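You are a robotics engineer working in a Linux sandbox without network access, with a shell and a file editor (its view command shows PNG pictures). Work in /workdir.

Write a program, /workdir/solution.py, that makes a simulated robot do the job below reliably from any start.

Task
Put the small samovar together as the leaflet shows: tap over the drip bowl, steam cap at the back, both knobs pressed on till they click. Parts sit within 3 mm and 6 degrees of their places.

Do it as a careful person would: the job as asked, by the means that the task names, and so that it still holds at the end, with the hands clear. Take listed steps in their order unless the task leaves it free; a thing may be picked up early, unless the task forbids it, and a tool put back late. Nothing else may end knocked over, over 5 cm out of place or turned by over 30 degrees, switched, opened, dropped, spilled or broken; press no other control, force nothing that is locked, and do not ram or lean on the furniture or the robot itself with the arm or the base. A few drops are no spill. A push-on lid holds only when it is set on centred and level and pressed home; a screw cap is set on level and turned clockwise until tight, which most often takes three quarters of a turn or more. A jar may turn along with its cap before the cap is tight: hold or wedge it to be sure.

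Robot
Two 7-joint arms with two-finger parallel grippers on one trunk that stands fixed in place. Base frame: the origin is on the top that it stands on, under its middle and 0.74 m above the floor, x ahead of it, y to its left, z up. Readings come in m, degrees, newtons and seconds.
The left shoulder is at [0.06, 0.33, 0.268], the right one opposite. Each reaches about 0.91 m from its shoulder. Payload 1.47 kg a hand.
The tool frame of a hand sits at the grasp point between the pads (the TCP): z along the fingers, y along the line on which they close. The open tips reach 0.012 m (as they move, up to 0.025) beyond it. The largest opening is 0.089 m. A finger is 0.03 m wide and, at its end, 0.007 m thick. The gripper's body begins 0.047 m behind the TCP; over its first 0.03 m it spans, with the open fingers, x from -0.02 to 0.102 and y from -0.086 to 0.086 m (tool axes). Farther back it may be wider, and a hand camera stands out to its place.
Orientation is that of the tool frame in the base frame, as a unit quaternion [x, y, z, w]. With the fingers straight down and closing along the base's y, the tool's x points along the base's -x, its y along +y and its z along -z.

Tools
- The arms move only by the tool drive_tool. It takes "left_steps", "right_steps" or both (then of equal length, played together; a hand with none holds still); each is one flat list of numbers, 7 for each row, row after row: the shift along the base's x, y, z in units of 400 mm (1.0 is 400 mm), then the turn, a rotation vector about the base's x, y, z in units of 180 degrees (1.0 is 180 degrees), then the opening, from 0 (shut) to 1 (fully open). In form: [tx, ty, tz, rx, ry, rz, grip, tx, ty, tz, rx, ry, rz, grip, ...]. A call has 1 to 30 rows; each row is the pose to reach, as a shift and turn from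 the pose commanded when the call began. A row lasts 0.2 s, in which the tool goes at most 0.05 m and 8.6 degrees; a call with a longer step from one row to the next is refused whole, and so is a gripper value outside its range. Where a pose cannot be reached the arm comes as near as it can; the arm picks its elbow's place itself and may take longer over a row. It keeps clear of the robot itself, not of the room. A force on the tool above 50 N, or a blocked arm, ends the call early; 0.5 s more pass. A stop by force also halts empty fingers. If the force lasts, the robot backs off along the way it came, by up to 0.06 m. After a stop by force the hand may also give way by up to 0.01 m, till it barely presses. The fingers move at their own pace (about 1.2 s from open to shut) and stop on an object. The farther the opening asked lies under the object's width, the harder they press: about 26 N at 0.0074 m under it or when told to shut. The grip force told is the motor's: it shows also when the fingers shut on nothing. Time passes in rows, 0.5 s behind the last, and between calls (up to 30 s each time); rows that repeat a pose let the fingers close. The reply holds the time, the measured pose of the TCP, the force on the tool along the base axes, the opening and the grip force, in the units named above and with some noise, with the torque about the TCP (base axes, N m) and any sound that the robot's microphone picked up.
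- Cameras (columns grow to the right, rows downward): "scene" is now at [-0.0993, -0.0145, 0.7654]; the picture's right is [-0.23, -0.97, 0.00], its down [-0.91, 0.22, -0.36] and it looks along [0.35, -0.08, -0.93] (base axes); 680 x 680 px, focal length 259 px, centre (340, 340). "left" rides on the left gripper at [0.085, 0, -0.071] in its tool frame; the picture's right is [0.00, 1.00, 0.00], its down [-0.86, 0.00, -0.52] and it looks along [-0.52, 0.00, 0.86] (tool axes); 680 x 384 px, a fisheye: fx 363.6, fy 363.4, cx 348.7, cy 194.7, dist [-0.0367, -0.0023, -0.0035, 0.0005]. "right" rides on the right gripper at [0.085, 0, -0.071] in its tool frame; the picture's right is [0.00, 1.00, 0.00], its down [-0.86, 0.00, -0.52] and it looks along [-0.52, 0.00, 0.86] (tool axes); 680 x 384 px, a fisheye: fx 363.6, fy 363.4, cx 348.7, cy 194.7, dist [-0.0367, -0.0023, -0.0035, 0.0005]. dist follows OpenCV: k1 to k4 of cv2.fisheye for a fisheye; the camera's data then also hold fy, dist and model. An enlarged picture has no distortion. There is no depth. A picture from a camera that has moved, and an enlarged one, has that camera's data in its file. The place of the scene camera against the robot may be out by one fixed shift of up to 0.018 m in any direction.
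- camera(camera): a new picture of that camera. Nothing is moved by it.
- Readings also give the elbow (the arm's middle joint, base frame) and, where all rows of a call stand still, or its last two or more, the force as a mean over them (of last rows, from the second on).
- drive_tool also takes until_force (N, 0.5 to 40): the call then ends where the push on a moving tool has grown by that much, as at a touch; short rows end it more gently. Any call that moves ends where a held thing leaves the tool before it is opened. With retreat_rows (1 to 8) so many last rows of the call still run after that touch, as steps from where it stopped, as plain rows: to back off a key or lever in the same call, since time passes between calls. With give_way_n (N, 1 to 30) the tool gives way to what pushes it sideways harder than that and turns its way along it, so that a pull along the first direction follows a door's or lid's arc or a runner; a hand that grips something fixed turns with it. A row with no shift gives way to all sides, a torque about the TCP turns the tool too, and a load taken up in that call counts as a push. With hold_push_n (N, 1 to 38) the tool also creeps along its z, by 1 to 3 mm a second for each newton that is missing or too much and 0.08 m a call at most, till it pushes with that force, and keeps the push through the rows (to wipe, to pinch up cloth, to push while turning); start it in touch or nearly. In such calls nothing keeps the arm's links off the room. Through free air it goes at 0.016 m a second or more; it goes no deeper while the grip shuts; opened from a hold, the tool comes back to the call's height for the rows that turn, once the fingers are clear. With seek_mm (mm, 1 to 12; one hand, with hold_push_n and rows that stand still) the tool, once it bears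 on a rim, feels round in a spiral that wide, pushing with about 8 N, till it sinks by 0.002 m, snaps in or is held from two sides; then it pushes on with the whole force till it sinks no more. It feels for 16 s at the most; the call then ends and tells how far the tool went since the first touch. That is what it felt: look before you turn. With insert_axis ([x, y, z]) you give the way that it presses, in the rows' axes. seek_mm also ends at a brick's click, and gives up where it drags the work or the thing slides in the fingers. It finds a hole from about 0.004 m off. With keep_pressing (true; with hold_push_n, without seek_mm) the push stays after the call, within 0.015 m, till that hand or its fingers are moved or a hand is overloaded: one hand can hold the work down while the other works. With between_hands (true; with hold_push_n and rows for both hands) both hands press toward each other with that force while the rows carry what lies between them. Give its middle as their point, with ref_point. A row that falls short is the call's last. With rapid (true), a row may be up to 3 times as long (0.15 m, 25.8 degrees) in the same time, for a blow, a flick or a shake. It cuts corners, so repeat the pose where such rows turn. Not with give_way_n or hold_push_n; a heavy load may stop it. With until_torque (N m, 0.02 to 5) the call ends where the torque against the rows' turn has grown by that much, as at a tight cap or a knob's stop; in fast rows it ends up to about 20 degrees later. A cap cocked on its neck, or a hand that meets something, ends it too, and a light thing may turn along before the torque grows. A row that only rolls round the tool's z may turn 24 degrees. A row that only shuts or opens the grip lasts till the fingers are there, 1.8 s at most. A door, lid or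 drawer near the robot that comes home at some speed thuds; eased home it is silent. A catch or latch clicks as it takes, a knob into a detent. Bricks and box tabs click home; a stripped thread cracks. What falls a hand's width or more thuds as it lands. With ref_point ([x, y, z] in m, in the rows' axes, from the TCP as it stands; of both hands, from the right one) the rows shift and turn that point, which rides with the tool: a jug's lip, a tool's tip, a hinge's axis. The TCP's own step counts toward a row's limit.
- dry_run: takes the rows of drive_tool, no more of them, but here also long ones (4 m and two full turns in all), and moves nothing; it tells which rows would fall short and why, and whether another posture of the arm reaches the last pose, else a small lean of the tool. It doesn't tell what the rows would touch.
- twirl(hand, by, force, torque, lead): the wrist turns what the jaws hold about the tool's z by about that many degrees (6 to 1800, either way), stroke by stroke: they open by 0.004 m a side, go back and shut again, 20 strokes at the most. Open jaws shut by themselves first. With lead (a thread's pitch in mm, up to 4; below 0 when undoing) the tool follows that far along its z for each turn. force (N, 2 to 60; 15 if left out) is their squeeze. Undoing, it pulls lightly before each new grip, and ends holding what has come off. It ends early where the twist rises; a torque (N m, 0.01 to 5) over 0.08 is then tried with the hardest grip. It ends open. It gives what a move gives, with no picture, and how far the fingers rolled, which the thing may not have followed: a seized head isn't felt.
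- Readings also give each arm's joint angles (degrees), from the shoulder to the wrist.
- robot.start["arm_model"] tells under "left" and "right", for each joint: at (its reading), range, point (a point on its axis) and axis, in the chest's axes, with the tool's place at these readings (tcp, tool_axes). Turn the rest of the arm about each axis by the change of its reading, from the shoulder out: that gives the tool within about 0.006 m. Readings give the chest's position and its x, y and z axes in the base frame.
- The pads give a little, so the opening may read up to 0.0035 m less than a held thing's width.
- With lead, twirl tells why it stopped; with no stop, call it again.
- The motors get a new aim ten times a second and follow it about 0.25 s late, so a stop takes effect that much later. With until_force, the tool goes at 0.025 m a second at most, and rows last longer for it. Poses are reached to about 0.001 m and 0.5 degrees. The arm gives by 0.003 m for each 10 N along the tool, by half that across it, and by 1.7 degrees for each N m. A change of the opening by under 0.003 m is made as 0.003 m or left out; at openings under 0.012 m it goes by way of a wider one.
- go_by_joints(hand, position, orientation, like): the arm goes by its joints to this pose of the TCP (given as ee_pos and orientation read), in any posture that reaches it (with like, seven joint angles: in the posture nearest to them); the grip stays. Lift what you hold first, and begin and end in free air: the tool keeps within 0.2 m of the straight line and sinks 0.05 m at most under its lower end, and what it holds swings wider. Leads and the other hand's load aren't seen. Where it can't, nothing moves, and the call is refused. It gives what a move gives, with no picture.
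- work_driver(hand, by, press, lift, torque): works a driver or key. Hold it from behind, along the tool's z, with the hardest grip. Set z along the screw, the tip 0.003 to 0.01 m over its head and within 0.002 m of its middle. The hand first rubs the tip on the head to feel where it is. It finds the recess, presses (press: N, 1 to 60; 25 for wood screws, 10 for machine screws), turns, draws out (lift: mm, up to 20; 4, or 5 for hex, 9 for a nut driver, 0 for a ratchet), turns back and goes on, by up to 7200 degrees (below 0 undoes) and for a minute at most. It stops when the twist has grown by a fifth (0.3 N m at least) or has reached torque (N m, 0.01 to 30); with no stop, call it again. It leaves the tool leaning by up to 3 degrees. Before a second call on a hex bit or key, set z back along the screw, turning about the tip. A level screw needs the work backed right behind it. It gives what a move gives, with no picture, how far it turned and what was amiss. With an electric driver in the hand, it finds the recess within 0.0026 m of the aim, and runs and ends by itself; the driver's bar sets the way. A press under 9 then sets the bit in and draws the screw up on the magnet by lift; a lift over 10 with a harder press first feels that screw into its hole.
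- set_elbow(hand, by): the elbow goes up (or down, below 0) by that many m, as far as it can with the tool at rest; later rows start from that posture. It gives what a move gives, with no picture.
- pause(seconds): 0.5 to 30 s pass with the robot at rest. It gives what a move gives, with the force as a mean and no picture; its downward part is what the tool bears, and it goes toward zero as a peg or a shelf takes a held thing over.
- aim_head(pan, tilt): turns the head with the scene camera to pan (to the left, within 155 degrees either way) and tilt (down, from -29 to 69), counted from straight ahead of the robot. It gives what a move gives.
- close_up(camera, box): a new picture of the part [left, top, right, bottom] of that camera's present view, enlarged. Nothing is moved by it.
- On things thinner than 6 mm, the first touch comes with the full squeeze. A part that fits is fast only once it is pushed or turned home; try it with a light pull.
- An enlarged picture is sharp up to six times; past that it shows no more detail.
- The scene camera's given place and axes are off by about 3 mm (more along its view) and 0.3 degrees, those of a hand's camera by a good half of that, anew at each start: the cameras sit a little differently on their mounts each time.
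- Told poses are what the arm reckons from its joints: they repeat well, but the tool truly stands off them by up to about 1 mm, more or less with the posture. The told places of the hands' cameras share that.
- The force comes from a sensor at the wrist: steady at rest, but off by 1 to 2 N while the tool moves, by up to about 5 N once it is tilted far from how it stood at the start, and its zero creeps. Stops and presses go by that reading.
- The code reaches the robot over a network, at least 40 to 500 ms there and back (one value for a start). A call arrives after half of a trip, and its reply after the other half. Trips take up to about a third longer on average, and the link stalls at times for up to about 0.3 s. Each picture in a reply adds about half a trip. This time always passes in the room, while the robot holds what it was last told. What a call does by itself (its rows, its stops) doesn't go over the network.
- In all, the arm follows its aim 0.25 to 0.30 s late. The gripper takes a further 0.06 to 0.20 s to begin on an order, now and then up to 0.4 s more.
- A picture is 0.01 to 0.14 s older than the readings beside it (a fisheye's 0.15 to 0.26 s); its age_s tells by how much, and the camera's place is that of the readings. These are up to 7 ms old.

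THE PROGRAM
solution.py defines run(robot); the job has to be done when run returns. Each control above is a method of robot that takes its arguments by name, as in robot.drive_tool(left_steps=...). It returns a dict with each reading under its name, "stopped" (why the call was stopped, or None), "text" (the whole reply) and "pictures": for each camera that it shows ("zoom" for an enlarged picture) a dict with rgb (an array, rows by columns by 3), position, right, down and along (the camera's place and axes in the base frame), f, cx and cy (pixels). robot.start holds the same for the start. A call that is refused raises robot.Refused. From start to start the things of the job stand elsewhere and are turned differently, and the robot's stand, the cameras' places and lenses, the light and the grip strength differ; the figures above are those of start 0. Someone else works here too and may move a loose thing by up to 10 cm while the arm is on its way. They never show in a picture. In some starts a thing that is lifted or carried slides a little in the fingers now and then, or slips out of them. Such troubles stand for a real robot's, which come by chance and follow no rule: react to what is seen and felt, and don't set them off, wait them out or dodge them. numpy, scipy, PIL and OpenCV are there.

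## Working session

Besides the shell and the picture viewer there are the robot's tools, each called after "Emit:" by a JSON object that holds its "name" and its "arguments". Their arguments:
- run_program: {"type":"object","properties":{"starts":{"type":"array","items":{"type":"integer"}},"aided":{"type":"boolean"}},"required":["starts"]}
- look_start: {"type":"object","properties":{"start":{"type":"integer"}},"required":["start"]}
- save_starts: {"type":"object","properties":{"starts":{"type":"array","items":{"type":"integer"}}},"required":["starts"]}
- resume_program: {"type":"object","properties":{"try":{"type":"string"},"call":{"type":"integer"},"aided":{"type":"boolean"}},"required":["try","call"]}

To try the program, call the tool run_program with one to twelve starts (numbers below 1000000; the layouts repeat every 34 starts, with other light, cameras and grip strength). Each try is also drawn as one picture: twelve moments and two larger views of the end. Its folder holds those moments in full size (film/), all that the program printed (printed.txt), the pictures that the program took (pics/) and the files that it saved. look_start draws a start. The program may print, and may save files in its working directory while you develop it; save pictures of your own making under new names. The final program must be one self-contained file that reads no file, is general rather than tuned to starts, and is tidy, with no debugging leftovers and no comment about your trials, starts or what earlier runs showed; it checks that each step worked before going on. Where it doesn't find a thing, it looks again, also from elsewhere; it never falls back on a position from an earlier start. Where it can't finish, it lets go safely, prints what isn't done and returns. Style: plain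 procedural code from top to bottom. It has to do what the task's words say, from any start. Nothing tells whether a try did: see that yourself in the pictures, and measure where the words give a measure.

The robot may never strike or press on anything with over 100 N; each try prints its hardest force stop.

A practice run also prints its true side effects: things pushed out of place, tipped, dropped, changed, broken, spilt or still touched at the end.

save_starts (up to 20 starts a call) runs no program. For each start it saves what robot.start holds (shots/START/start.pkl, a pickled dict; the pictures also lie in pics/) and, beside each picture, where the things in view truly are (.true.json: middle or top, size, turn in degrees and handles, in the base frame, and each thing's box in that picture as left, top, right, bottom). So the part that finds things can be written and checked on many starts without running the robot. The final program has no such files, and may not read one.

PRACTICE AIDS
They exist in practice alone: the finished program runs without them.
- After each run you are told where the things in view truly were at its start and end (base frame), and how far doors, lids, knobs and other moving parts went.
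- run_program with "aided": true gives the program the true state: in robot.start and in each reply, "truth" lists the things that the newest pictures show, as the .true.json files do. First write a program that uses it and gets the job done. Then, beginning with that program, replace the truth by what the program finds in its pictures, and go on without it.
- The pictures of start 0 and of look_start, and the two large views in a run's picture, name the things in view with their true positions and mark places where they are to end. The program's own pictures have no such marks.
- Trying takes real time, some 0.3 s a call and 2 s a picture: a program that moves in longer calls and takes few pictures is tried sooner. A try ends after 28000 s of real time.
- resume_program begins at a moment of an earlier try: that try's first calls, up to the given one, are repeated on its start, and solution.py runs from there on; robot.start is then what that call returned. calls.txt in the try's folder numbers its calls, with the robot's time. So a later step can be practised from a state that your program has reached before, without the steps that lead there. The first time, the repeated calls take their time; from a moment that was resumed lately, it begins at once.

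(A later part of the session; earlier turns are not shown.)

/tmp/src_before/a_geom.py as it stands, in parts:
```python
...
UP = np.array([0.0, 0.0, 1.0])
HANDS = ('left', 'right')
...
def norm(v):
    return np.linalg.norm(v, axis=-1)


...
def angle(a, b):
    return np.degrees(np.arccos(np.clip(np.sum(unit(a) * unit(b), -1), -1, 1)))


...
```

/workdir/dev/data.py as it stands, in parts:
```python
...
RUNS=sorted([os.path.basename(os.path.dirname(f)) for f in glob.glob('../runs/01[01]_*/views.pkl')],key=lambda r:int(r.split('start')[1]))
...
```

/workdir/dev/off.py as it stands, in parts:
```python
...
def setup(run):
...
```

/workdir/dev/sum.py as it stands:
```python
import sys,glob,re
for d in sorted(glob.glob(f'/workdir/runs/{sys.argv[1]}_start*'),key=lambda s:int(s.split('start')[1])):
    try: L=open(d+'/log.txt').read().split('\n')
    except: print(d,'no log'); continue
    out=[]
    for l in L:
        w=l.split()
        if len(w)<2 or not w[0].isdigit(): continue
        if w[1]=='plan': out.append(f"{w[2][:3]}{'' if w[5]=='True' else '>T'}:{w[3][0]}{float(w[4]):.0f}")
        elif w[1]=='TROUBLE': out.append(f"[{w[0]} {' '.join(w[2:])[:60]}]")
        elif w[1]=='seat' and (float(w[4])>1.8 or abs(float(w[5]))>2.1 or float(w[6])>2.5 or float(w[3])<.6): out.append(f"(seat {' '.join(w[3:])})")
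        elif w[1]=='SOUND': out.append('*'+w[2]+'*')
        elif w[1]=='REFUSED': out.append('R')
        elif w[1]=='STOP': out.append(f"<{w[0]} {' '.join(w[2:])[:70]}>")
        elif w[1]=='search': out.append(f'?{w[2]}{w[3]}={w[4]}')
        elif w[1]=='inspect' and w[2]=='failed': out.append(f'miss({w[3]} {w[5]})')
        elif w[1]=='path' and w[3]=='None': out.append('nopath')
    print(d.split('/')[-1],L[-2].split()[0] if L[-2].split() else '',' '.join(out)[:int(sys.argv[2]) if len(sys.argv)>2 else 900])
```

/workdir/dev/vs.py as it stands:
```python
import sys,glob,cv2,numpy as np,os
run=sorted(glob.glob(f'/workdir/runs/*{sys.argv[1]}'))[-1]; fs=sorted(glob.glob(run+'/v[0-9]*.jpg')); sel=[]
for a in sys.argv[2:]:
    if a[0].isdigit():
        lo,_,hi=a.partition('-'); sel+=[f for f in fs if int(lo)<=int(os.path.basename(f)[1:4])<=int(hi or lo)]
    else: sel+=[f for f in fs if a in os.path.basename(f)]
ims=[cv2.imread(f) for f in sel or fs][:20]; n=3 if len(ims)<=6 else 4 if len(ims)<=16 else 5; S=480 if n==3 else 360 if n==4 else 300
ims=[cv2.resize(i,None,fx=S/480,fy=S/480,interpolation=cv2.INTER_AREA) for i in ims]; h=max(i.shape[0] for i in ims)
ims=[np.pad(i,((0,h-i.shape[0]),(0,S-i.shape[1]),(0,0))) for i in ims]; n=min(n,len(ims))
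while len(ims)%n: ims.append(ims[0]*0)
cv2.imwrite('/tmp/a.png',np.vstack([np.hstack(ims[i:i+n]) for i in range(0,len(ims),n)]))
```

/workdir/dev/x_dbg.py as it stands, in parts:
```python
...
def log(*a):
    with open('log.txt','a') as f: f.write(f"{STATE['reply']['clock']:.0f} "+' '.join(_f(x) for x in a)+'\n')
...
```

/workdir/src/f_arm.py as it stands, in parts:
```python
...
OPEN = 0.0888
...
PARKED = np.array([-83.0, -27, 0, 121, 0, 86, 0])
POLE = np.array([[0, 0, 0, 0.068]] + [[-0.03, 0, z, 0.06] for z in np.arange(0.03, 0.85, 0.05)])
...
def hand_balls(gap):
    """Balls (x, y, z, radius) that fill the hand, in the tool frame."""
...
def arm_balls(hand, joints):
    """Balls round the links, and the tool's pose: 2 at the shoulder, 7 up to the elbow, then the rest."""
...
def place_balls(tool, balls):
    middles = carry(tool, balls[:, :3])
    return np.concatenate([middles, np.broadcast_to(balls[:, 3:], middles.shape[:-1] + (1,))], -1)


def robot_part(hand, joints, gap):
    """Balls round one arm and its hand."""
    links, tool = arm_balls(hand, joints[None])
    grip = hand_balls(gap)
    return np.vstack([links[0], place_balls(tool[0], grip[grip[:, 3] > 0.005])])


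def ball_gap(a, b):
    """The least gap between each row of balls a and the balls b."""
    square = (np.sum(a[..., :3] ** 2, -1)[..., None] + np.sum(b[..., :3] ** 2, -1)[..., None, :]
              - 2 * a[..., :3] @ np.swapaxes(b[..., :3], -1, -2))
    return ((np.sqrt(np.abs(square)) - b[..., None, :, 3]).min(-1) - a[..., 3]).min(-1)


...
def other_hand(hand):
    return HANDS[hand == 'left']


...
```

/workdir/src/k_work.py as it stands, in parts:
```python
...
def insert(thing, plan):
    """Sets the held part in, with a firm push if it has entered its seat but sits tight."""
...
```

Emit:
{"name": "run_program", "arguments": {"starts": [10,5,15,16,19,0,1,9]}}

```text
start 10: the program ran to its end; ended at 1238 s after 895 calls; force stops 0; side effects: none; picture: runs/032_start10/film.png
truly, at the start (base frame, m): samovar foot middle [0.219, 0.132, 0.03], turned -27.0 degrees; samovar tank middle [0.461, 0.48, 0.089], turned 33.0 degrees; drip bowl middle [0.272, 0.442, 0.024], turned 9.0 degrees; fire grate middle [0.175, 0.347, 0.026], turned -170.0 degrees; tap plug middle [0.211, -0.29, 0.036], turned -143.0 degrees; samovar cover middle [0.459, -0.191, 0.024], turned 98.0 degrees; steam cap middle [0.133, -0.268, 0.009], turned -11.0 degrees; samovar crown middle [0.193, -0.055, 0.029], turned -66.0 degrees; flue damper middle [0.147, -0.199, 0.025], turned 104.0 degrees; cover knob middle [0.256, -0.178, 0.019], turned -58.0 degrees; cover knob middle [0.297, -0.202, 0.019], turned 63.0 degrees; samovar parts board middle [0.31, -0.175, 0.015], turned -90.0 degrees; samovar leaflet middle [0.578, 0.135, 0.133], turned -90.0 degrees
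truly, at the end (base frame, m): samovar foot middle [0.219, 0.132, 0.03], turned -27.0 degrees; samovar tank middle [0.222, 0.137, 0.128], turned -28.0 degrees; drip bowl middle [0.188, 0.072, 0.022], turned -33.0 degrees; fire grate middle [0.233, 0.159, 0.053], turned 147.0 degrees; tap plug middle [0.195, 0.084, 0.109], turned 152.0 degrees; samovar cover middle [0.233, 0.158, 0.168], turned -27.0 degrees; samovar crown middle [0.234, 0.158, 0.202], turned -3.0 degrees; flue damper middle [0.234, 0.157, 0.22], turned 157.0 degrees; cover knob middle [0.195, 0.178, 0.178], turned 132.0 degrees; cover knob middle [0.272, 0.139, 0.178], turned 56.0 degrees
the tank slipped out
the cap slipped out

start 5: the program ran to its end; ended at 1001 s after 691 calls; force stops 0; side effects: none; picture: runs/032_start5/film.png
truly, at the start (base frame, m): samovar foot middle [0.25, 0.029, 0.03], turned 111.0 degrees; samovar tank middle [0.444, 0.427, 0.089], turned 90.0 degrees; drip bowl middle [0.176, 0.47, 0.024], turned -72.0 degrees; fire grate middle [0.259, 0.322, 0.026], turned -11.0 degrees; tap plug middle [0.466, -0.357, 0.027], turned 25.0 degrees; samovar cover middle [0.383, -0.207, 0.024], turned 171.0 degrees; steam cap middle [0.418, -0.392, 0.021], turned 170.0 degrees; samovar crown middle [0.23, -0.24, 0.029], turned 170.0 degrees; flue damper middle [0.184, -0.392, 0.029], turned 63.0 degrees; cover knob middle [0.259, -0.176, 0.019], turned 76.0 degrees; cover knob middle [0.289, -0.234, 0.019], turned -84.0 degrees; samovar leaflet middle [0.584, 0.068, 0.133], turned -90.0 degrees; samovar parts board middle [0.31, -0.275, 0.015], turned -90.0 degrees
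truly, at the end (base frame, m): samovar foot middle [0.25, 0.029, 0.03], turned 111.0 degrees; samovar tank middle [0.245, 0.027, 0.128], turned 110.0 degrees; drip bowl middle [0.313, 0.053, 0.022], turned 174.0 degrees; tap plug middle [0.301, 0.047, 0.109], turned -70.0 degrees; samovar cover middle [0.222, 0.018, 0.168], turned 109.0 degrees; steam cap middle [0.182, 0.004, 0.177], turned -95.0 degrees; samovar crown middle [0.222, 0.018, 0.202], turned 175.0 degrees; flue damper middle [0.223, 0.018, 0.22], turned 53.0 degrees; cover knob middle [0.237, -0.022, 0.178], turned -44.0 degrees; cover knob middle [0.208, 0.059, 0.178], turned 134.0 degrees

start 15: the program ran to its end; ended at 991 s after 684 calls; force stops 0; side effects: none; picture: runs/032_start15/film.png
truly, at the start (base frame, m): samovar foot middle [0.382, 0.057, 0.03], turned -32.0 degrees; samovar tank middle [0.374, 0.348, 0.089], turned 88.0 degrees; drip bowl middle [0.201, 0.52, 0.022], turned 53.0 degrees; fire grate middle [0.233, 0.431, 0.026], turned -19.0 degrees; tap plug middle [0.295, -0.263, 0.036], turned 69.0 degrees; samovar cover middle [0.415, -0.198, 0.024], turned 110.0 degrees; steam cap middle [0.368, -0.332, 0.021], turned 17.0 degrees; samovar crown middle [0.205, -0.186, 0.029], turned 65.0 degrees; flue damper middle [0.227, -0.362, 0.024], turned -28.0 degrees; cover knob middle [0.272, -0.162, 0.019], turned -33.0 degrees; cover knob middle [0.283, -0.219, 0.019], turned -87.0 degrees; samovar leaflet middle [0.622, 0.066, 0.133], turned -89.0 degrees; samovar parts board middle [0.349, -0.217, 0.015], turned -90.0 degrees; samovar tank board middle [0.342, 0.381, 0.011], turned -90.0 degrees
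truly, at the end (base frame, m): samovar foot middle [0.382, 0.057, 0.03], turned -32.0 degrees; samovar tank middle [0.385, 0.061, 0.128], turned -32.0 degrees; drip bowl middle [0.347, 0.0, 0.022], turned -52.0 degrees; tap plug middle [0.354, 0.01, 0.109], turned -33.0 degrees; samovar cover middle [0.399, 0.082, 0.168], turned -33.0 degrees; steam cap middle [0.422, 0.119, 0.177], turned -31.0 degrees; samovar crown middle [0.399, 0.083, 0.202], turned -73.0 degrees; flue damper middle [0.398, 0.083, 0.22], turned -2.0 degrees; cover knob middle [0.435, 0.059, 0.178], turned 157.0 degrees; cover knob middle [0.362, 0.105, 0.178], turned 112.0 degrees

start 16: the program ran to its end; ended at 926 s after 669 calls; force stops 0; side effects: none; picture: runs/032_start16/film.png
truly, at the start (base frame, m): samovar foot middle [0.235, 0.05, 0.03], turned 3.0 degrees; samovar tank middle [0.345, 0.318, 0.09], turned -92.0 degrees; drip bowl middle [0.258, 0.462, 0.021], turned -34.0 degrees; fire grate middle [0.169, 0.238, 0.026], turned 82.0 degrees; tap plug middle [0.375, -0.336, 0.036], turned -139.0 degrees; samovar cover middle [0.383, -0.23, 0.024], turned -90.0 degrees; steam cap middle [0.201, -0.396, 0.021], turned 14.0 degrees; samovar crown middle [0.173, -0.221, 0.029], turned 81.0 degrees; flue damper middle [0.461, -0.333, 0.029], turned -171.0 degrees; cover knob middle [0.278, -0.185, 0.022], turned -90.0 degrees; cover knob middle [0.246, -0.227, 0.019], turned 96.0 degrees; samovar leaflet middle [0.578, 0.035, 0.133], turned -90.0 degrees; samovar parts board middle [0.313, -0.275, 0.015], turned -90.0 degrees
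truly, at the end (base frame, m): samovar foot middle [0.235, 0.05, 0.03], turned 3.0 degrees; samovar tank middle [0.235, 0.055, 0.128], turned 4.0 degrees; drip bowl middle [0.238, -0.016, 0.022], turned -71.0 degrees; tap plug middle [0.239, -0.004, 0.109], turned -177.0 degrees; samovar cover middle [0.234, 0.079, 0.168], turned 4.0 degrees; steam cap middle [0.231, 0.122, 0.177], turned 175.0 degrees; samovar crown middle [0.234, 0.079, 0.202], turned 160.0 degrees; flue damper middle [0.234, 0.08, 0.22], turned 87.0 degrees; cover knob middle [0.191, 0.076, 0.178], turned 153.0 degrees; cover knob middle [0.276, 0.082, 0.178], turned 13.0 degrees
the right arm finds no way

start 19: the program ran to its end; ended at 1398 s after 911 calls; force stops 0; side effects: none; picture: runs/032_start19/film.png
truly, at the start (base frame, m): samovar foot middle [0.218, -0.176, 0.03], turned 105.0 degrees; samovar tank middle [0.381, 0.175, 0.089], turned -150.0 degrees; drip bowl middle [0.107, 0.12, 0.024], turned -84.0 degrees; fire grate middle [0.147, -0.014, 0.026], turned 30.0 degrees; tap plug middle [0.292, -0.603, 0.036], turned 92.0 degrees; samovar cover middle [0.33, -0.48, 0.024], turned -90.0 degrees; steam cap middle [0.199, -0.582, 0.021], turned 71.0 degrees; samovar crown middle [0.162, -0.416, 0.029], turned 129.0 degrees; flue damper middle [0.278, -0.67, 0.024], turned -100.0 degrees; cover knob middle [0.156, -0.491, 0.019], turned 91.0 degrees; cover knob middle [0.085, -0.517, 0.009], turned 134.0 degrees; samovar leaflet middle [0.524, -0.176, 0.133], turned -90.0 degrees; samovar tank board middle [0.248, 0.117, 0.011], turned -85.0 degrees; samovar parts board middle [0.26, -0.525, 0.015], turned -90.0 degrees
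truly, at the end (base frame, m): samovar foot middle [0.218, -0.176, 0.03], turned 105.0 degrees; samovar tank middle [0.212, -0.177, 0.128], turned 105.0 degrees; drip bowl middle [0.283, -0.157, 0.022], turned -145.0 degrees; tap plug middle [0.27, -0.162, 0.11], turned -75.0 degrees; samovar cover middle [0.19, -0.183, 0.168], turned 103.0 degrees; steam cap middle [0.149, -0.192, 0.177], turned -171.0 degrees; samovar crown middle [0.19, -0.183, 0.202], turned 113.0 degrees; flue damper middle [0.19, -0.184, 0.22], turned 95.0 degrees; cover knob middle [0.2, -0.225, 0.178], turned 31.0 degrees; cover knob middle [0.18, -0.141, 0.178], turned -69.0 degrees; samovar parts board middle [0.26, -0.525, 0.015], turned -90.0 degrees
the grate slipped out
the plug slipped out

start 0: the program ran to its end; ended at 1307 s after 810 calls; force stops 0; side effects: none; picture: runs/032_start0/film.png
truly, at the start (base frame, m): samovar foot middle [0.243, -0.113, 0.03], turned 106.0 degrees; samovar tank middle [0.416, 0.191, 0.089], turned 27.0 degrees; drip bowl middle [0.156, 0.25, 0.024], turned 16.0 degrees; fire grate middle [0.144, 0.141, 0.024], turned -143.0 degrees; tap plug middle [0.352, -0.614, 0.027], turned 50.0 degrees; samovar cover middle [0.396, -0.395, 0.024], turned 18.0 degrees; steam cap middle [0.227, -0.571, 0.021], turned 135.0 degrees; samovar crown middle [0.202, -0.415, 0.029], turned -90.0 degrees; flue damper middle [0.166, -0.515, 0.029], turned 17.0 degrees; cover knob middle [0.222, -0.329, 0.013], turned 33.0 degrees; cover knob middle [0.269, -0.411, 0.019], turned 154.0 degrees; samovar leaflet middle [0.581, -0.151, 0.133], turned -89.0 degrees; samovar tank board middle [0.303, 0.145, 0.011], turned -91.0 degrees
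truly, at the end (base frame, m): samovar foot middle [0.243, -0.113, 0.03], turned 106.0 degrees; samovar tank middle [0.238, -0.115, 0.128], turned 106.0 degrees; drip bowl middle [0.307, -0.094, 0.022], turned 47.0 degrees; tap plug middle [0.296, -0.098, 0.109], turned -74.0 degrees; samovar cover middle [0.215, -0.122, 0.168], turned 105.0 degrees; steam cap middle [0.174, -0.133, 0.177], turned -90.0 degrees; samovar crown middle [0.215, -0.122, 0.202], turned -74.0 degrees; flue damper middle [0.215, -0.12, 0.22], turned 62.0 degrees; cover knob middle [0.204, -0.08, 0.178], turned 64.0 degrees; cover knob middle [0.227, -0.163, 0.178], turned 167.0 degrees
the knob may have been moved

start 1: the program ran to its end; ended at 1016 s after 736 calls; force stops 0; side effects: none; picture: runs/032_start1/film.png
truly, at the start (base frame, m): samovar foot middle [0.322, -0.208, 0.03], turned 132.0 degrees; samovar tank middle [0.462, 0.144, 0.089], turned -28.0 degrees; drip bowl middle [0.236, 0.219, 0.024], turned -89.0 degrees; fire grate middle [0.269, 0.132, 0.026], turned 35.0 degrees; tap plug middle [0.312, -0.61, 0.036], turned 69.0 degrees; samovar cover middle [0.435, -0.478, 0.024], turned -90.0 degrees; steam cap middle [0.263, -0.583, 0.021], turned 24.0 degrees; samovar crown middle [0.229, -0.431, 0.029], turned 146.0 degrees; flue damper middle [0.199, -0.599, 0.024], turned 119.0 degrees; cover knob middle [0.371, -0.385, 0.014], turned 67.0 degrees; cover knob middle [0.27, -0.537, 0.019], turned 56.0 degrees; samovar leaflet middle [0.629, -0.255, 0.133], turned -90.0 degrees; samovar tank board middle [0.354, 0.119, 0.011], turned -95.0 degrees
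truly, at the end (base frame, m): samovar foot middle [0.322, -0.208, 0.03], turned 132.0 degrees; samovar tank middle [0.318, -0.211, 0.128], turned 133.0 degrees; drip bowl middle [0.372, -0.162, 0.022], turned -72.0 degrees; tap plug middle [0.362, -0.17, 0.109], turned -47.0 degrees; samovar cover middle [0.301, -0.226, 0.168], turned 132.0 degrees; steam cap middle [0.269, -0.256, 0.177], turned 80.0 degrees; samovar crown middle [0.301, -0.227, 0.202], turned -111.0 degrees; flue damper middle [0.301, -0.227, 0.22], turned 144.0 degrees; cover knob middle [0.272, -0.195, 0.178], turned 116.0 degrees; cover knob middle [0.33, -0.258, 0.178], turned 87.0 degrees
the damper slipped out

start 9: the program ran to its end; ended at 1802 s after 1046 calls; force stops 1, the hardest at 50 N; side effects: none; picture: runs/032_start9/film.png
truly, at the start (base frame, m): samovar foot middle [0.239, -0.202, 0.03], turned -9.0 degrees; samovar tank middle [0.389, 0.261, 0.089], turned 135.0 degrees; drip bowl middle [0.215, 0.252, 0.024], turned 38.0 degrees; fire grate middle [0.151, 0.13, 0.023], turned 64.0 degrees; tap plug middle [0.257, -0.556, 0.036], turned -70.0 degrees; samovar cover middle [0.457, -0.491, 0.024], turned -150.0 degrees; steam cap middle [0.216, -0.534, 0.021], turned -148.0 degrees; samovar crown middle [0.144, -0.584, 0.026], turned -131.0 degrees; flue damper middle [0.283, -0.494, 0.029], turned 12.0 degrees; cover knob middle [0.258, -0.377, 0.019], turned 157.0 degrees; cover knob middle [0.28, -0.415, 0.019], turned 117.0 degrees; samovar leaflet middle [0.578, -0.165, 0.133], turned -90.0 degrees; samovar tank board middle [0.313, 0.127, 0.011], turned -91.0 degrees
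truly, at the end (base frame, m): samovar foot middle [0.239, -0.202, 0.03], turned -9.0 degrees; samovar tank middle [0.24, -0.197, 0.128], turned -9.0 degrees; drip bowl middle [0.229, -0.269, 0.022], turned 89.0 degrees; tap plug middle [0.23, -0.256, 0.109], turned -9.0 degrees; samovar cover middle [0.244, -0.172, 0.168], turned -9.0 degrees; steam cap middle [0.251, -0.13, 0.177], turned -7.0 degrees; samovar crown middle [0.244, -0.173, 0.202], turned -36.0 degrees; flue damper middle [0.244, -0.173, 0.22], turned 93.0 degrees; cover knob middle [0.201, -0.166, 0.178], turned 13.0 degrees
the plug slipped out
the plug slipped out
the plug slipped out
the plug slipped out
the plug slipped out
the plug slipped out
the plug slipped out
```

```bash
cd /workdir && python dev/sum.py 032 1100
```

```text
032_start0 1298 gra:r2 bow:r2 tan:l0 R <332 .0> plu>T:r1 plu:l3 cov:r0 cap:r1 kno>T:r12 kno>T:r5 kno:l1 *snap* kno>T:r8 ?knob0=0.88 [963 the knob may have been moved] kno>T:r9 kno:l1 *snap* cro:r2 dam:r1
032_start1 1009 gra:r1 bow:r0 tan:l1 R <294 right_joint angles: [-80.0, -26.9, -2.3, 120.9, -1.0, 86.1, 1.2]> nopath plu>T:r1 plu:l4 cov:r1 cap:r1 kno:r3 *snap* kno>T:r7 kno:r1 *snap* cro:r2 dam:r1 *thud* [923 the damper slipped out] miss(damper 0) ?damper0=0.85 dam:r0
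032_start5 992 gra:l2 bow:l2 tan:l0 plu:l4 cov:r1 cap:r1 kno>T:r6 kno:r0 *snap* kno>T:r10 kno:l1 *snap* cro:l1 dam:r3
032_start9 1794 gra:r2 bow:l2 tan:l0 plu:r4 [442 the plug slipped out] miss(plug 0) ?plug0=0.82 plu>T:r15 [530 the plug slipped out] plu>T:r15 [575 the plug slipped out] plu>T:r15 [618 the plug slipped out] plu>T:r15 [663 the plug slipped out] plu>T:r15 <703 stopped in row 2 (right hand): the force on the tool passed its limit > [707 the plug slipped out] plu>T:r10 plu>T:r12 <788 stopped in row 7 (right hand): the held thing left the tool; the comma> [789 the plug slipped out] plu>T:r12 plu:r4 cov:r0 cap:r1 kno>T:r9 kno>T:l5 kno:l1 *snap* kno>T:r8 kno>T:r6 kno:l1 *snap* cro:r1 dam:r1
032_start10 1230 gra>T:l4 gra:r1 bow:l1 tan:l0 <307 stopped in row 7 (left hand): the held thing left the tool; the comman> [308 the tank slipped out] tan:l0 plu>T:r3 R R plu:r3 cov:r1 cap>T:l19 cap>T:l7 [706 the cap slipped out] miss(cap 0) ?cap0=0.76 cap>T:r8 cap:r1 kno>T:l6 kno:l1 *snap* kno>T:r7 kno:l1 *snap* cro:l0 dam:l2
032_start15 981 gra:l2 bow:l1 tan:l0 plu:r3 cov:r1 cap:r1 kno>T:r7 kno:r0 *snap* kno>T:r7 kno:r0 *snap* cro:l1 dam:r2
032_start16 917 gra:r1 R nopath [135 the right arm finds no way] <136 hed as far as the arm can: row 1 (row 1: the arm would meet the other > gra:r2 bow:l1 tan:l1 plu:r3 cov:r0 cap:r3 R kno>T:r8 kno:r0 *snap* kno:l1 *snap* cro:l1 dam:r0
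032_start19 1391 gra:l1 [144 the grate slipped out] miss(grate 0) R nopath R <175 e: 0.0> ?grate0=0.89 gra:l1 bow:r1 tan:r1 plu>T:r1 plu:l4 [525 the plug slipped out] plu>T:l3 plu:l4 cov:r1 cap:r2 kno>T:r11 kno:r1 *snap* kno>T:r9 R kno>T:r5 kno:r1 *snap* cro:r3 dam:r1
```

```bash
cd /workdir && awk '$1>=405 && $1<=900' runs/032_start9/log.txt | cut -c1-170; ls runs/032_start9 | grep plug | tr '\n' ' '
```

```text
412 inspect plug 2 0.77 0.76 [0.2571 -0.5561 0.0074 t0.4 y-69.9]
412 plan plug right 4.01 True 0.45 0.27 [0.23 -0.26 0.14] 2.11
428 before grasp 0.91 [0.38 1.15 0.17]
433 at grasp [-0.48 -0.22 -0.12] 0.26
435 gripped 26.50 26.80 [0.20 -0.10 0.30]
442 TROUBLE the plug slipped out
455 inspect failed plug 2 0
480 search plug 0 0.82 [0.2095 -0.6174 0.0082 t96.1 y-75.7]
488 path right 4 [-65 -15.00 -2.00 157 -1.00 38 114]
496 inspect plug 2 0.78 0.77 [0.2078 -0.6179 0.0117 t100.0 y109.3]
496 plan plug right 14.67 False 0.00 0.00 [0.24 0.05 0.03] None
512 path right 4 [-61 -10.00 -7.00 158 -2.00 32 9.00]
519 before grasp 0.90 [0.09 -0.15 0.09]
524 at grasp [0.01 0.07 0.09] 0.22
526 gripped 33.60 55.00 [5.50 4.70 19.80]
530 TROUBLE the plug slipped out
541 inspect plug 2 0.76 0.77 [0.2007 -0.6171 0.0117 t99.5 y109.3]
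541 plan plug right 14.96 False 0.00 0.00 [0.23 0.05 0.03] None
557 path right 4 [-67 -11.00 -2.00 158 -1.00 32 7.00]
564 before grasp 0.89 [-0.07 0.02 0.06]
569 at grasp [-0.30 -0.55 -0.28] 0.48
572 gripped 26.50 55.00 [4.30 1.80 16.20]
575 TROUBLE the plug slipped out
586 inspect plug 2 0.74 0.82 [0.1879 -0.6165 0.0122 t100.4 y116.0]
586 plan plug right 15.23 False 0.00 0.00 [0.25 0.05 0.04] None
599 path right 4 [-65 -11.00 -6.00 159 -2.00 32 6.00]
607 before grasp 0.89 [-0.15 -0.42 0.06]
612 at grasp [-0.12 -0.34 -0.05] 0.37
614 gripped 26.50 55.00 [1.90 0.80 16.80]
618 TROUBLE the plug slipped out
629 inspect plug 2 0.73 0.78 [0.1771 -0.6165 0.0117 t98.9 y117.8]
629 plan plug right 15.19 False 0.00 0.00 [0.23 0.05 0.03] None
643 path right 4 [-75 -12.00 2.00 159 1.00 32 2.00]
652 before grasp 0.86 [0.04 -0.13 0.06]
657 at grasp [0.26 0.24 -0.21] 0.41
659 gripped 26.50 55.00 [5.00 0.10 15.20]
663 TROUBLE the plug slipped out
674 inspect plug 2 0.76 0.80 [0.1654 -0.6171 0.0118 t99.3 y114.8]
674 plan plug right 15.10 False 0.00 0.00 [0.23 0.05 0.04] None
688 path right 4 [-62 -14.00 -14.00 162 -6.00 33 20]
695 before grasp 0.88 [-0.18 0.12 0.03]
700 at grasp [0.10 0.16 -0.41] 0.14
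703   STOP stopped in row 2 (right hand): the force on the tool passed its limit at 50 N (the readings are from after the stop); the commanded pose is now the measured on
703 gripped 26.50 54.00 [0.00 0.60 1.00]
707 TROUBLE the plug slipped out
718 inspect plug 2 0.78 0.79 [0.1584 -0.6143 0.0119 t99.4 y118.1]
718 plan plug right 10.46 False 2.72 2.50 [0.27 0.04 0.05] None
727 before grasp 0.86 [-0.19 0.20 0.05]
732 at grasp [-0.17 -0.06 0.24] 0.35
733 gripped 26.70 26.80 [0.00 0.30 0.30]
735 path right 4 [59 6.00 2.00 138 -5.00 36 95]
747 held 0.89 [-1.38 -0.13 0.18] [-0.60 2.32 0.00]
752 set down None [-0.09 0.01 -0.30]
767 inspect plug 2 0.82 0.78 [0.2343 0.0601 0.0216 t101.3 y53.5]
767 plan plug right 11.67 False 63.85 37.50 [0.35 -0.06 0.05] None
773 path right 4 [26 30 4.00 119 52 79 -153]
778 before grasp 0.88 [-0.36 0.38 0.08]
784 at grasp [0.16 -0.33 -0.28] 0.17
785 gripped 26.70 26.80 [-0.20 0.80 1.00]
788   STOP stopped in row 7 (right hand): the held thing left the tool; the commanded pose is now the measured one
789 TROUBLE the plug slipped out
791 path right 4 [58 0.00 -0.00 137 0.00 43 -3.00]
808 inspect plug 2 0.81 0.75 [0.2514 0.0499 0.0205 t99.8 y63.3]
808 plan plug right 12.00 False 54.81 45.00 [0.39 -0.12 0.05] None
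815 path right 3 [32 23 -1.00 123 52 73 -150]
830 before grasp 0.90 [-0.35 0.80 0.08]
835 at grasp [-0.39 0.13 0.09] 0.15
837 gripped 26.70 26.80 [0.00 1.00 0.80]
839 path right 4 [16.00 3.00 -0.00 149 77 44 40]
851 held 0.94 [-0.31 0.57 0.61] [-0.10 -1.44 0.00]
856 set down None [0.68 -0.18 0.33]
859 path right 4 [32 -2.00 4.00 140 0.00 43 5.00]
873 inspect plug 2 0.75 0.71 [0.3957 -0.0938 -0.0003 t0.5 y-176.3]
873 plan plug right 4.00 True 0.47 0.27 [0.23 -0.26 0.14] 2.09
892 before grasp 0.84 [-0.79 -0.09 -0.07]
897 at grasp [0.30 0.31 -0.31] 0.14
899 gripped 26.50 26.80 [0.20 0.10 0.40]
v025_inspect_plug.jpg v026_inspect_plug.jpg v027_pick_plug.jpg v028_miss_plug.jpg v029_miss_plug.jpg v030_inspect_plug.jpg v031_inspect_plug.jpg v032_pick_plug.jpg v033_inspect_plug.jpg v034_inspect_plug.jpg v035_pick_plug.jpg v036_inspect_plug.jpg v037_inspect_plug.jpg v038_pick_plug.jpg v039_inspect_plug.jpg v040_inspect_plug.jpg v041_pick_plug.jpg v042_inspect_plug.jpg v043_inspect_plug.jpg v044_pick_plug.jpg v045_inspect_plug.jpg v046_inspect_plug.jpg v047_pick_plug.jpg v048_inspect_plug.jpg v049_inspect_plug.jpg v050_pick_plug.jpg v051_inspect_plug.jpg v052_inspect_plug.jpg v053_pick_plug.jpg v054_inspect_plug.jpg v055_inspect_plug.jpg v056_pick_plug.jpg v058_over_plug.jpg v059_over_plug.jpg v060_seat_plug.jpg v061_seat_plug.jpg 
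```

```bash
cd /workdir && python dev/vs.py 032_start9 27 32 47 50 53 56
```

```text
(no output)
```

View /tmp/a.png

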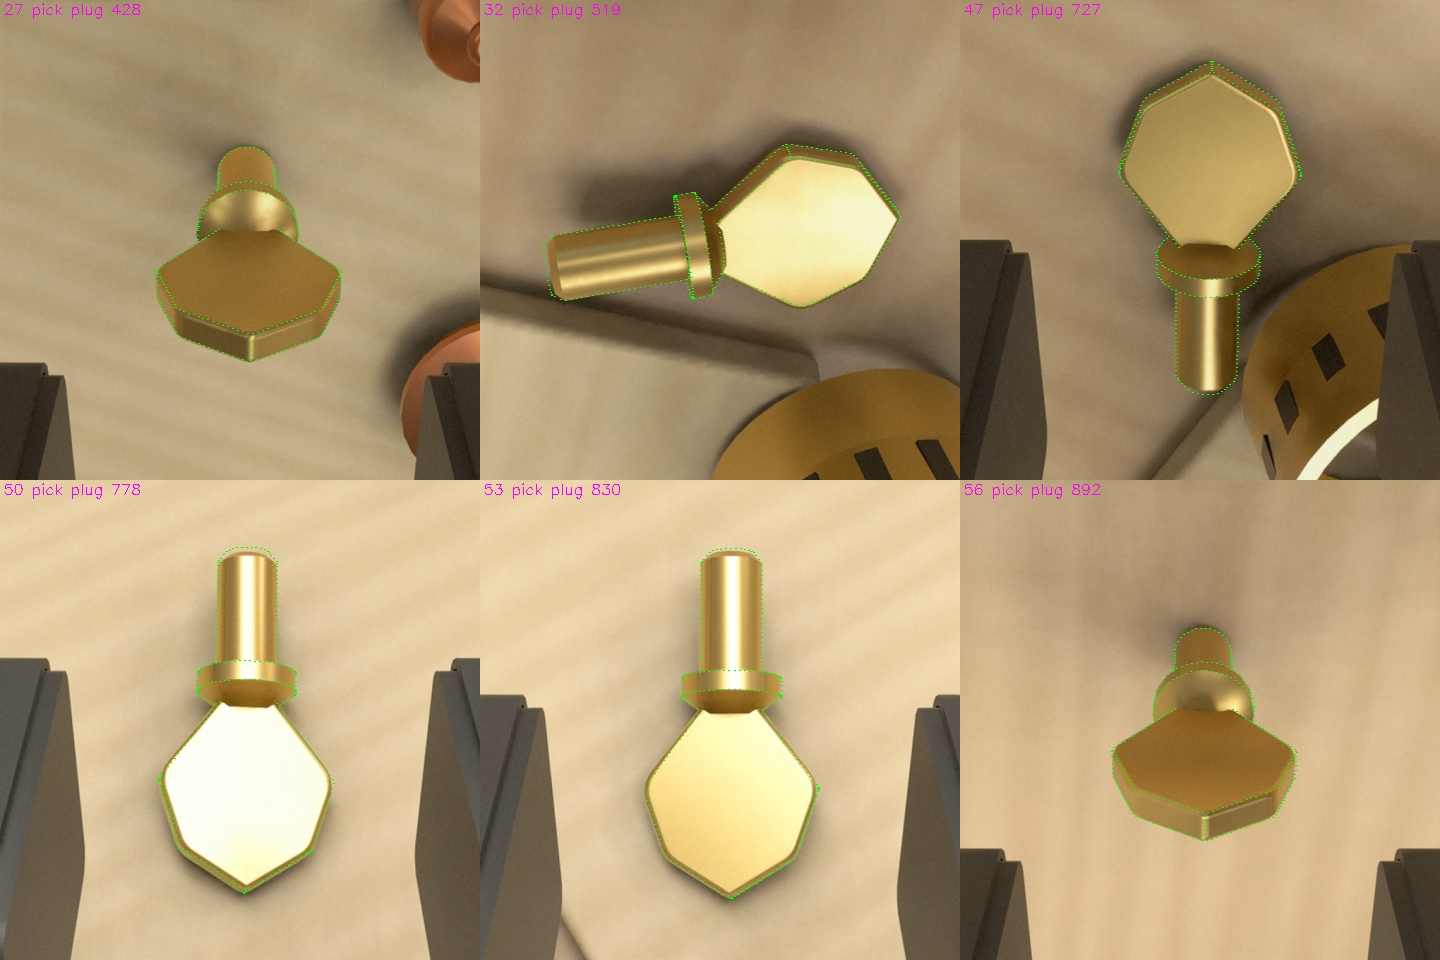

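```bash
cd /workdir && for s in 0 1 16 19 10; do echo "== $s"; grep -B2 -A4 "REFUSED" runs/032_start$s/log.txt | cut -c1-200 | head -24; done; grep -B6 -A12 "tank slipped" runs/032_start10/log.txt | cut -c1-150
```

```text
== 0
321 height -0.89
327 path left 4 [73 -2.00 2.00 109 0.00 73 -105]
329   REFUSED left [64 6.00 4.00 100 -3.00 73 -22] [69 2.00 3.00 104 -2.00 73 -58] [-80 -27 -2.00 121 -1.00 86 1.00]
332   STOP .0
right_joint angles: [-80.1, -27.2, -2.2, 121.0, -1.0, 86.1, 0.9]
right_elbow: [0.043, -0.2441, 0.5529]
left joints allow a turn about the tool's z of: [0.0, -220.0]
== 1
280 path left 3 [67 38 -1.00 53 1.00 89 6.00]
288 path left 3 [67 24 4.00 75 -1.00 81 -109]
293   REFUSED left [65 23 6.00 73 -3.00 84 -95] [67 24 4.00 75 -1.00 81 -109] [-80 -27 -2.00 121 -1.00 86 1.00]
294   STOP right_joint angles: [-80.0, -26.9, -2.3, 120.9, -1.0, 86.1, 1.2]
right_elbow: [0.043, -0.2462, 0.5529]
left joints allow a turn about the tool's z of: [80.0, -280.0]
chest position: [0.0001, 0.0002, 0.2681]
== 16
112 path left 4 [-83 -27 0.00 121 0.00 86 0.00]
122 path right 4 [66 25 11.00 108 2.00 42 136]
130   REFUSED right [40 13.00 13.00 112 -2.00 49 107] [66 25 11.00 108 2.00 42 136] [-80 -27 -2.00 121 -1.00 86 1.00]
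135   driven [-37 12.47 42 -1.07 -34 5.62 23]
135 path right None [66 25 11.00 108 2.00 42 136]
135 TROUBLE the right arm finds no way
136   STOP hed as far as the arm can: row 1 (row 1: the arm would meet the other arm; short by 0.011 m and 0.0 degrees)
--
539 at grasp [0.03 0.62 0.03] 0.12
540 gripped 18.10 17.80 [-0.10 -0.60 0.20]
544   REFUSED right [53 -23 -41 152 106 -17.00 -63] [60 -14.00 -29 139 72 10.00 -52] [-80 -27 -2.00 121 -1.00 86 1.00]
548   driven [1.75 -0.30 -1.69 0.00 0.25 -0.21 -0.74]
553 held 0.84 [-0.43 -0.21 0.66] [0.05 1.65 -0.00]
553 target 0.86 [-0.36 -0.22 -0.64]
554 held 0.80 [-0.41 -0.22 0.40] [0.26 0.29 0.00]
== 19
158 inspect failed grate 2 0
158 path left 3 [67 12.00 10.00 89 -2.00 80 -14.00]
163   REFUSED left [62 8.00 6.00 92 -6.00 80 -18.00] [67 12.00 10.00 89 -2.00 80 -14.00] [-80 -27 -2.00 121 -1.00 86 1.00]
167   driven [-51 24 74 -2.28 -33 9.42 22]
167 path left None [67 12.00 10.00 89 -2.00 80 -14.00]
167 path left 3 [34 15.00 44 88 -11.00 81 19.00]
171 path left 4 [77 -4.00 4.00 108 0.00 77 -99]
173   REFUSED left [50 4.00 25 102 -18.00 81 -26] [63 0.00 14.00 105 -11.00 79 -57] [-80 -27 -2.00 121 -1.00 86 1.00]
175   STOP e: 0.0
right_joint angles: [-79.9, -27.0, -2.3, 121.0, -1.2, 86.0, 1.2]
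right_elbow: [0.0429, -0.245, 0.5529]
left joints allow a turn about the tool's z of: [0.0, -220.0]
--
1067 gripped 18.80 19.00 [-0.20 -1.10 0.10]
1069 path right 4 [58 5.00 -0.00 141 -4.00 36 -59]
1073   REFUSED right [44 -34 -33 148 87 -26 -84] [54 -18.00 -18.00 144 44 1.00 -72] [-80 -27 -2.00 121 -1.00 86 1.00]
1078   driven [-9.01 1.11 9.57 -1.75 13.33 2.12 -10.92]
1082 held 0.98 [-0.39 -0.18 -0.71] [0.13 0.89 0.00]
1087 set down None [-0.45 0.07 0.54]
1100 inspect knob 2 0.82 0.82 [0.2666 0.0309 0.0147 t78.1 y4.7]
== 10
401 gripped 5.20 4.60 [0.10 -0.60 0.00]
403 path right 4 [70 7.00 -18.00 135 -9.00 37 -92]
405   REFUSED right [98 -41 -50 155 90 -40 -111] [90 -25 -39 147 51 -12.00 -104] [-80 -27 -2.00 121 -1.00 86 1.00]
408   driven [10.50 -1.94 -5.74 -6.38 28 -3.31 -28]
408   REFUSED right [100 -27 -45 141 79 -16.00 -132] [77 -5.00 -26 139 13.00 20 -96] [-80 -27 -2.00 121 -1.00 86 1.00]
411   driven [-13.65 0.38 13.64 -0.06 3.60 0.33 -2.89]
414 held 0.80 [0.25 -0.11 0.02] [0.43 -0.95 -0.00]
418 set down None [0.27 -0.10 0.07]
420 path right 4 [51 3.00 -3.00 133 0.00 44 -12.00]
288 plan tank left 0.26 True 0.18 0.31 [0.23 0.16 0.20] None
291 path left 4 [-22 -8.00 -1.00 129 -0.00 59 10.00]
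298 before grasp 0.91 [-0.66 -0.03 -0.02]
302 at grasp [-0.07 0.18 0.30] 0.17
304 gripped 40.00 39.50 [0.50 -0.40 0.20]
307   STOP stopped in row 7 (left hand): the held thing left the tool; the commanded pose is now the measured one
308 TROUBLE the tank slipped out
317 inspect tank 2 0.84 0.86 [0.4462 0.5001 0.0087 t0.1 y33.1]
317 plan tank left 0.29 True 0.09 0.31 [0.23 0.16 0.20] None
321 path left 4 [-25 -8.00 1.00 129 0.00 59 9.00]
328 before grasp 0.90 [-0.24 0.20 0.00]
332 at grasp [0.02 -0.20 0.19] 0.26
333 gripped 40.00 39.50 [0.40 -1.10 0.00]
335 path left 4 [37 -49 7.00 152 5.00 76 12.00]
341 held 0.90 [-0.07 -0.01 0.17] [-0.22 0.46 0.31]
341 target 0.95 [0.37 0.18 0.03]
342 held 0.90 [-0.33 -0.10 0.00] [-0.21 0.53 0.29]
342 target 0.93 [0.04 0.26 0.02]
348 inserted 0 0 [-1.37 0.19 0.15] [-0.10 0.00 -0.10]
```

```bash
cd /workdir/dev && export OMP_NUM_THREADS=1 OPENBLAS_NUM_THREADS=1 && cat > /tmp/t2.py <<'E'
import sys,re,glob; sys.path.insert(0,'/workdir/dev')
from off import *
setup([r for r in RUNS if r.endswith('start0')][0])
for f in sorted(glob.glob('/workdir/runs/03[02]_start*/log.txt')):
    for l in open(f):
        if 'REFUSED' in l:
            hand=l.split()[2]; a,b,o=[np.array(x.split(),float) for x in re.findall(r'\[([^\]]*)\]',l)]
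            O=robot_part(other_hand(hand),o,OPEN); Q=np.linspace(a,b,12); links,tool=arm_balls(hand,Q)
            W=np.concatenate([links,place_balls(tool,hand_balls(OPEN))],1)
            d=norm(W[:,:,None,:3]-O[:,:3])-W[:,:,None,3]-O[:,3]; i=np.unravel_index(d.argmin(),d.shape)
            print(f.split('/')[-2],hand,b,'other',round(d.min()*1e3),i,W[i[0],i[1],:3].round(2),'pole',round(ball_gap(W[:,2:],POLE).min()*1e3),'j6',a[5],b[5])
for h in HANDS:
    for P in (PARKED,np.array([-83,-10,0,100,0,110,0.]),np.array([-83,-15,0,111,0,84,0.])):
        links,tool=arm_balls(h,P[None]); print(h,P,tool[0,:3,3].round(3),angle(tool[0,:3,2],-UP).round(),links[0,6,:3].round(3))
E
python /tmp/t2.py
```

```text
030_start10 right [ 138.   37. -115.  166. -143.  -51.  169.] other 223 (np.int64(0), np.int64(8), np.int64(5)) [ 0.01 -0.15  0.48] pole 11 j6 -68.0 -51.0
030_start10 left [  34.   53.   46.   89.    3.   58. -118.] other 21 (np.int64(9), np.int64(139), np.int64(1)) [ 0.17 -0.24  0.22] pole 159 j6 63.0 58.0
030_start10 right [  45.  -20.  -25.  166.    1.   69. -151.] other 400 (np.int64(0), np.int64(1), np.int64(5)) [ 0.04 -0.25  0.27] pole 173 j6 74.0 69.0
030_start10 right [ 15. -18.   2. 166.   9.  71.   7.] other 360 (np.int64(0), np.int64(6), np.int64(5)) [ 0.02 -0.28  0.56] pole 164 j6 76.0 71.0
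030_start10 right [  96. -103.  -75.  173.  -58.  114.  -78.] other 385 (np.int64(11), np.int64(17), np.int64(5)) [ 0.21 -0.21  0.31] pole 164 j6 106.0 114.0
030_start10 right [  63.  -11.   -3.  161.  172.  -42. -109.] other 272 (np.int64(11), np.int64(14), np.int64(3)) [ 0.15 -0.11  0.31] pole 92 j6 -10.0 -42.0
030_start10 right [ 153.   21. -118.  160. -162.  -46.   23.] other 215 (np.int64(0), np.int64(11), np.int64(5)) [ 0.16 -0.1   0.48] pole 65 j6 -64.0 -46.0
030_start10 right [  4. -18.  14. 166.  12.  72.  -2.] other 338 (np.int64(0), np.int64(6), np.int64(5)) [ 0.03 -0.26  0.56] pole 141 j6 79.0 72.0
030_start10 right [-110.   11.  170.  163.  170.  -40. -106.] other 278 (np.int64(0), np.int64(14), np.int64(4)) [ 0.17 -0.12  0.33] pole 92 j6 -46.0 -40.0
030_start13 right [ 71.  24.   5. 106.  -3.  50. -12.] other 19 (np.int64(11), np.int64(17), np.int64(2)) [0.2  0.21 0.36] pole 64 j6 51.0 50.0
030_start13 right [  62.  -18.  -27.  153.   38.    3. -109.] other 356 (np.int64(11), np.int64(139), np.int64(2)) [ 0.39 -0.04  0.31] pole 208 j6 -29.0 3.0
030_start17 right [ 40. -32.  63.   9.   8. 100.  42.] other 333 (np.int64(2), np.int64(80), np.int64(5)) [ 0.07 -0.09  0.79] pole 10 j6 121.0 100.0
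030_start17 right [-19. -30.  86.  32.  19.  82.  77.] other 167 (np.int64(11), np.int64(43), np.int64(7)) [-0.09  0.16  0.73] pole 14 j6 85.0 82.0
030_start17 right [-10. -37. 101.  65.   9.  97.  62.] other 60 (np.int64(11), np.int64(139), np.int64(7)) [-0.11  0.21  0.54] pole 63 j6 90.0 97.0
030_start17 left [ 73.  -1.   0. 111.  -1.  69. -67.] other 33 (np.int64(11), np.int64(139), np.int64(2)) [ 0.13 -0.18  0.35] pole 59 j6 66.0 69.0
030_start18 right [ 26. -41. -20. 151.  46.  22.   6.] other 405 (np.int64(11), np.int64(1), np.int64(5)) [ 0.02 -0.25  0.27] pole 187 j6 -14.0 22.0
030_start3 right [ 33. -41. -25. 156.  70.   5.  52.] other 410 (np.int64(11), np.int64(1), np.int64(5)) [ 0.01 -0.26  0.27] pole 195 j6 -22.0 5.0
030_start4 right [ 23. -53. -81. 150.  68.  10. -42.] other 403 (np.int64(11), np.int64(1), np.int64(5)) [ 0.03 -0.25  0.27] pole 186 j6 -14.0 10.0
030_start4 right [  18.  -62.  -26.  156.   65.    4. -132.] other 399 (np.int64(0), np.int64(1), np.int64(5)) [ 0.04 -0.25  0.27] pole 177 j6 -32.0 4.0
030_start5 left [ 37. -33. -43. 144.  61.   7.  19.] other 410 (np.int64(0), np.int64(1), np.int64(5)) [0.01 0.26 0.27] pole 192 j6 -21.0 7.0
030_start5 right [  66.  -30.  -22.  144.   49.   19. -150.] other 273 (np.int64(11), np.int64(139), np.int64(5)) [ 0.29 -0.01  0.41] pole 213 j6 -20.0 19.0
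030_start8 left [ 71.  11.   2.  97.  -1.  72. -98.] other 20 (np.int64(10), np.int64(139), np.int64(2)) [ 0.13 -0.2   0.35] pole 72 j6 86.0 72.0
030_start8 right [ 92. -27. -43. 157.  92. -22. -52.] other 211 (np.int64(0), np.int64(104), np.int64(1)) [0.29 0.09 0.22] pole 134 j6 4.0 -22.0
030_start8 right [ 76. -28. -34. 161. 106. -26. -43.] other 328 (np.int64(0), np.int64(13), np.int64(5)) [ 0.2  -0.2   0.39] pole 178 j6 -5.0 -26.0
032_start0 left [ 69.   2.   3. 104.  -2.  73. -58.] other 27 (np.int64(11), np.int64(139), np.int64(2)) [ 0.16 -0.21  0.37] pole 74 j6 73.0 73.0
032_start1 left [  67.   24.    4.   75.   -1.   81. -109.] other 19 (np.int64(11), np.int64(139), np.int64(2)) [ 0.17 -0.23  0.37] pole 83 j6 84.0 81.0
032_start10 right [  90.  -25.  -39.  147.   51.  -12. -104.] other 293 (np.int64(11), np.int64(15), np.int64(5)) [ 0.25 -0.13  0.42] pole 194 j6 -40.0 -12.0
032_start10 right [ 77.  -5. -26. 139.  13.  20. -96.] other 189 (np.int64(11), np.int64(139), np.int64(1)) [0.29 0.09 0.28] pole 171 j6 -16.0 20.0
032_start16 right [ 66.  25.  11. 108.   2.  42. 136.] other 16 (np.int64(11), np.int64(134), np.int64(1)) [0.17 0.26 0.21] pole 71 j6 49.0 42.0
032_start16 right [ 60. -14. -29. 139.  72.  10. -52.] other 368 (np.int64(11), np.int64(13), np.int64(5)) [ 0.3  -0.21  0.45] pole 203 j6 -17.0 10.0
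032_start19 left [ 67.  12.  10.  89.  -2.  80. -14.] other 18 (np.int64(11), np.int64(17), np.int64(6)) [ 0.19 -0.19  0.56] pole 60 j6 80.0 80.0
032_start19 left [ 63.   0.  14. 105. -11.  79. -57.] other 27 (np.int64(11), np.int64(17), np.int64(6)) [ 0.16 -0.14  0.54] pole 47 j6 81.0 79.0
032_start19 right [ 54. -18. -18. 144.  44.   1. -72.] other 343 (np.int64(11), np.int64(13), np.int64(5)) [ 0.27 -0.2   0.45] pole 201 j6 -26.0 1.0
left [-83. -27.   0. 121.   0.  86.   0.] [0.101 0.664 0.36 ] 0.0 [0.081 0.241 0.553]
left [-83. -10.   0. 100.   0. 110.   0.] [0.101 0.658 0.385] 20.0 [0.092 0.327 0.566]
left [-83. -15.   0. 111.   0.  84.   0.] [0.109 0.727 0.359] 0.0 [0.089 0.301 0.565]
right [-83. -27.   0. 121.   0.  86.   0.] [ 0.101 -0.664  0.36 ] 0.0 [ 0.081 -0.24   0.553]
right [-83. -10.   0. 100.   0. 110.   0.] [ 0.1   -0.658  0.385] 20.0 [ 0.092 -0.327  0.566]
right [-83. -15.   0. 111.   0.  84.   0.] [ 0.108 -0.727  0.359] 0.0 [ 0.089 -0.301  0.565]
```

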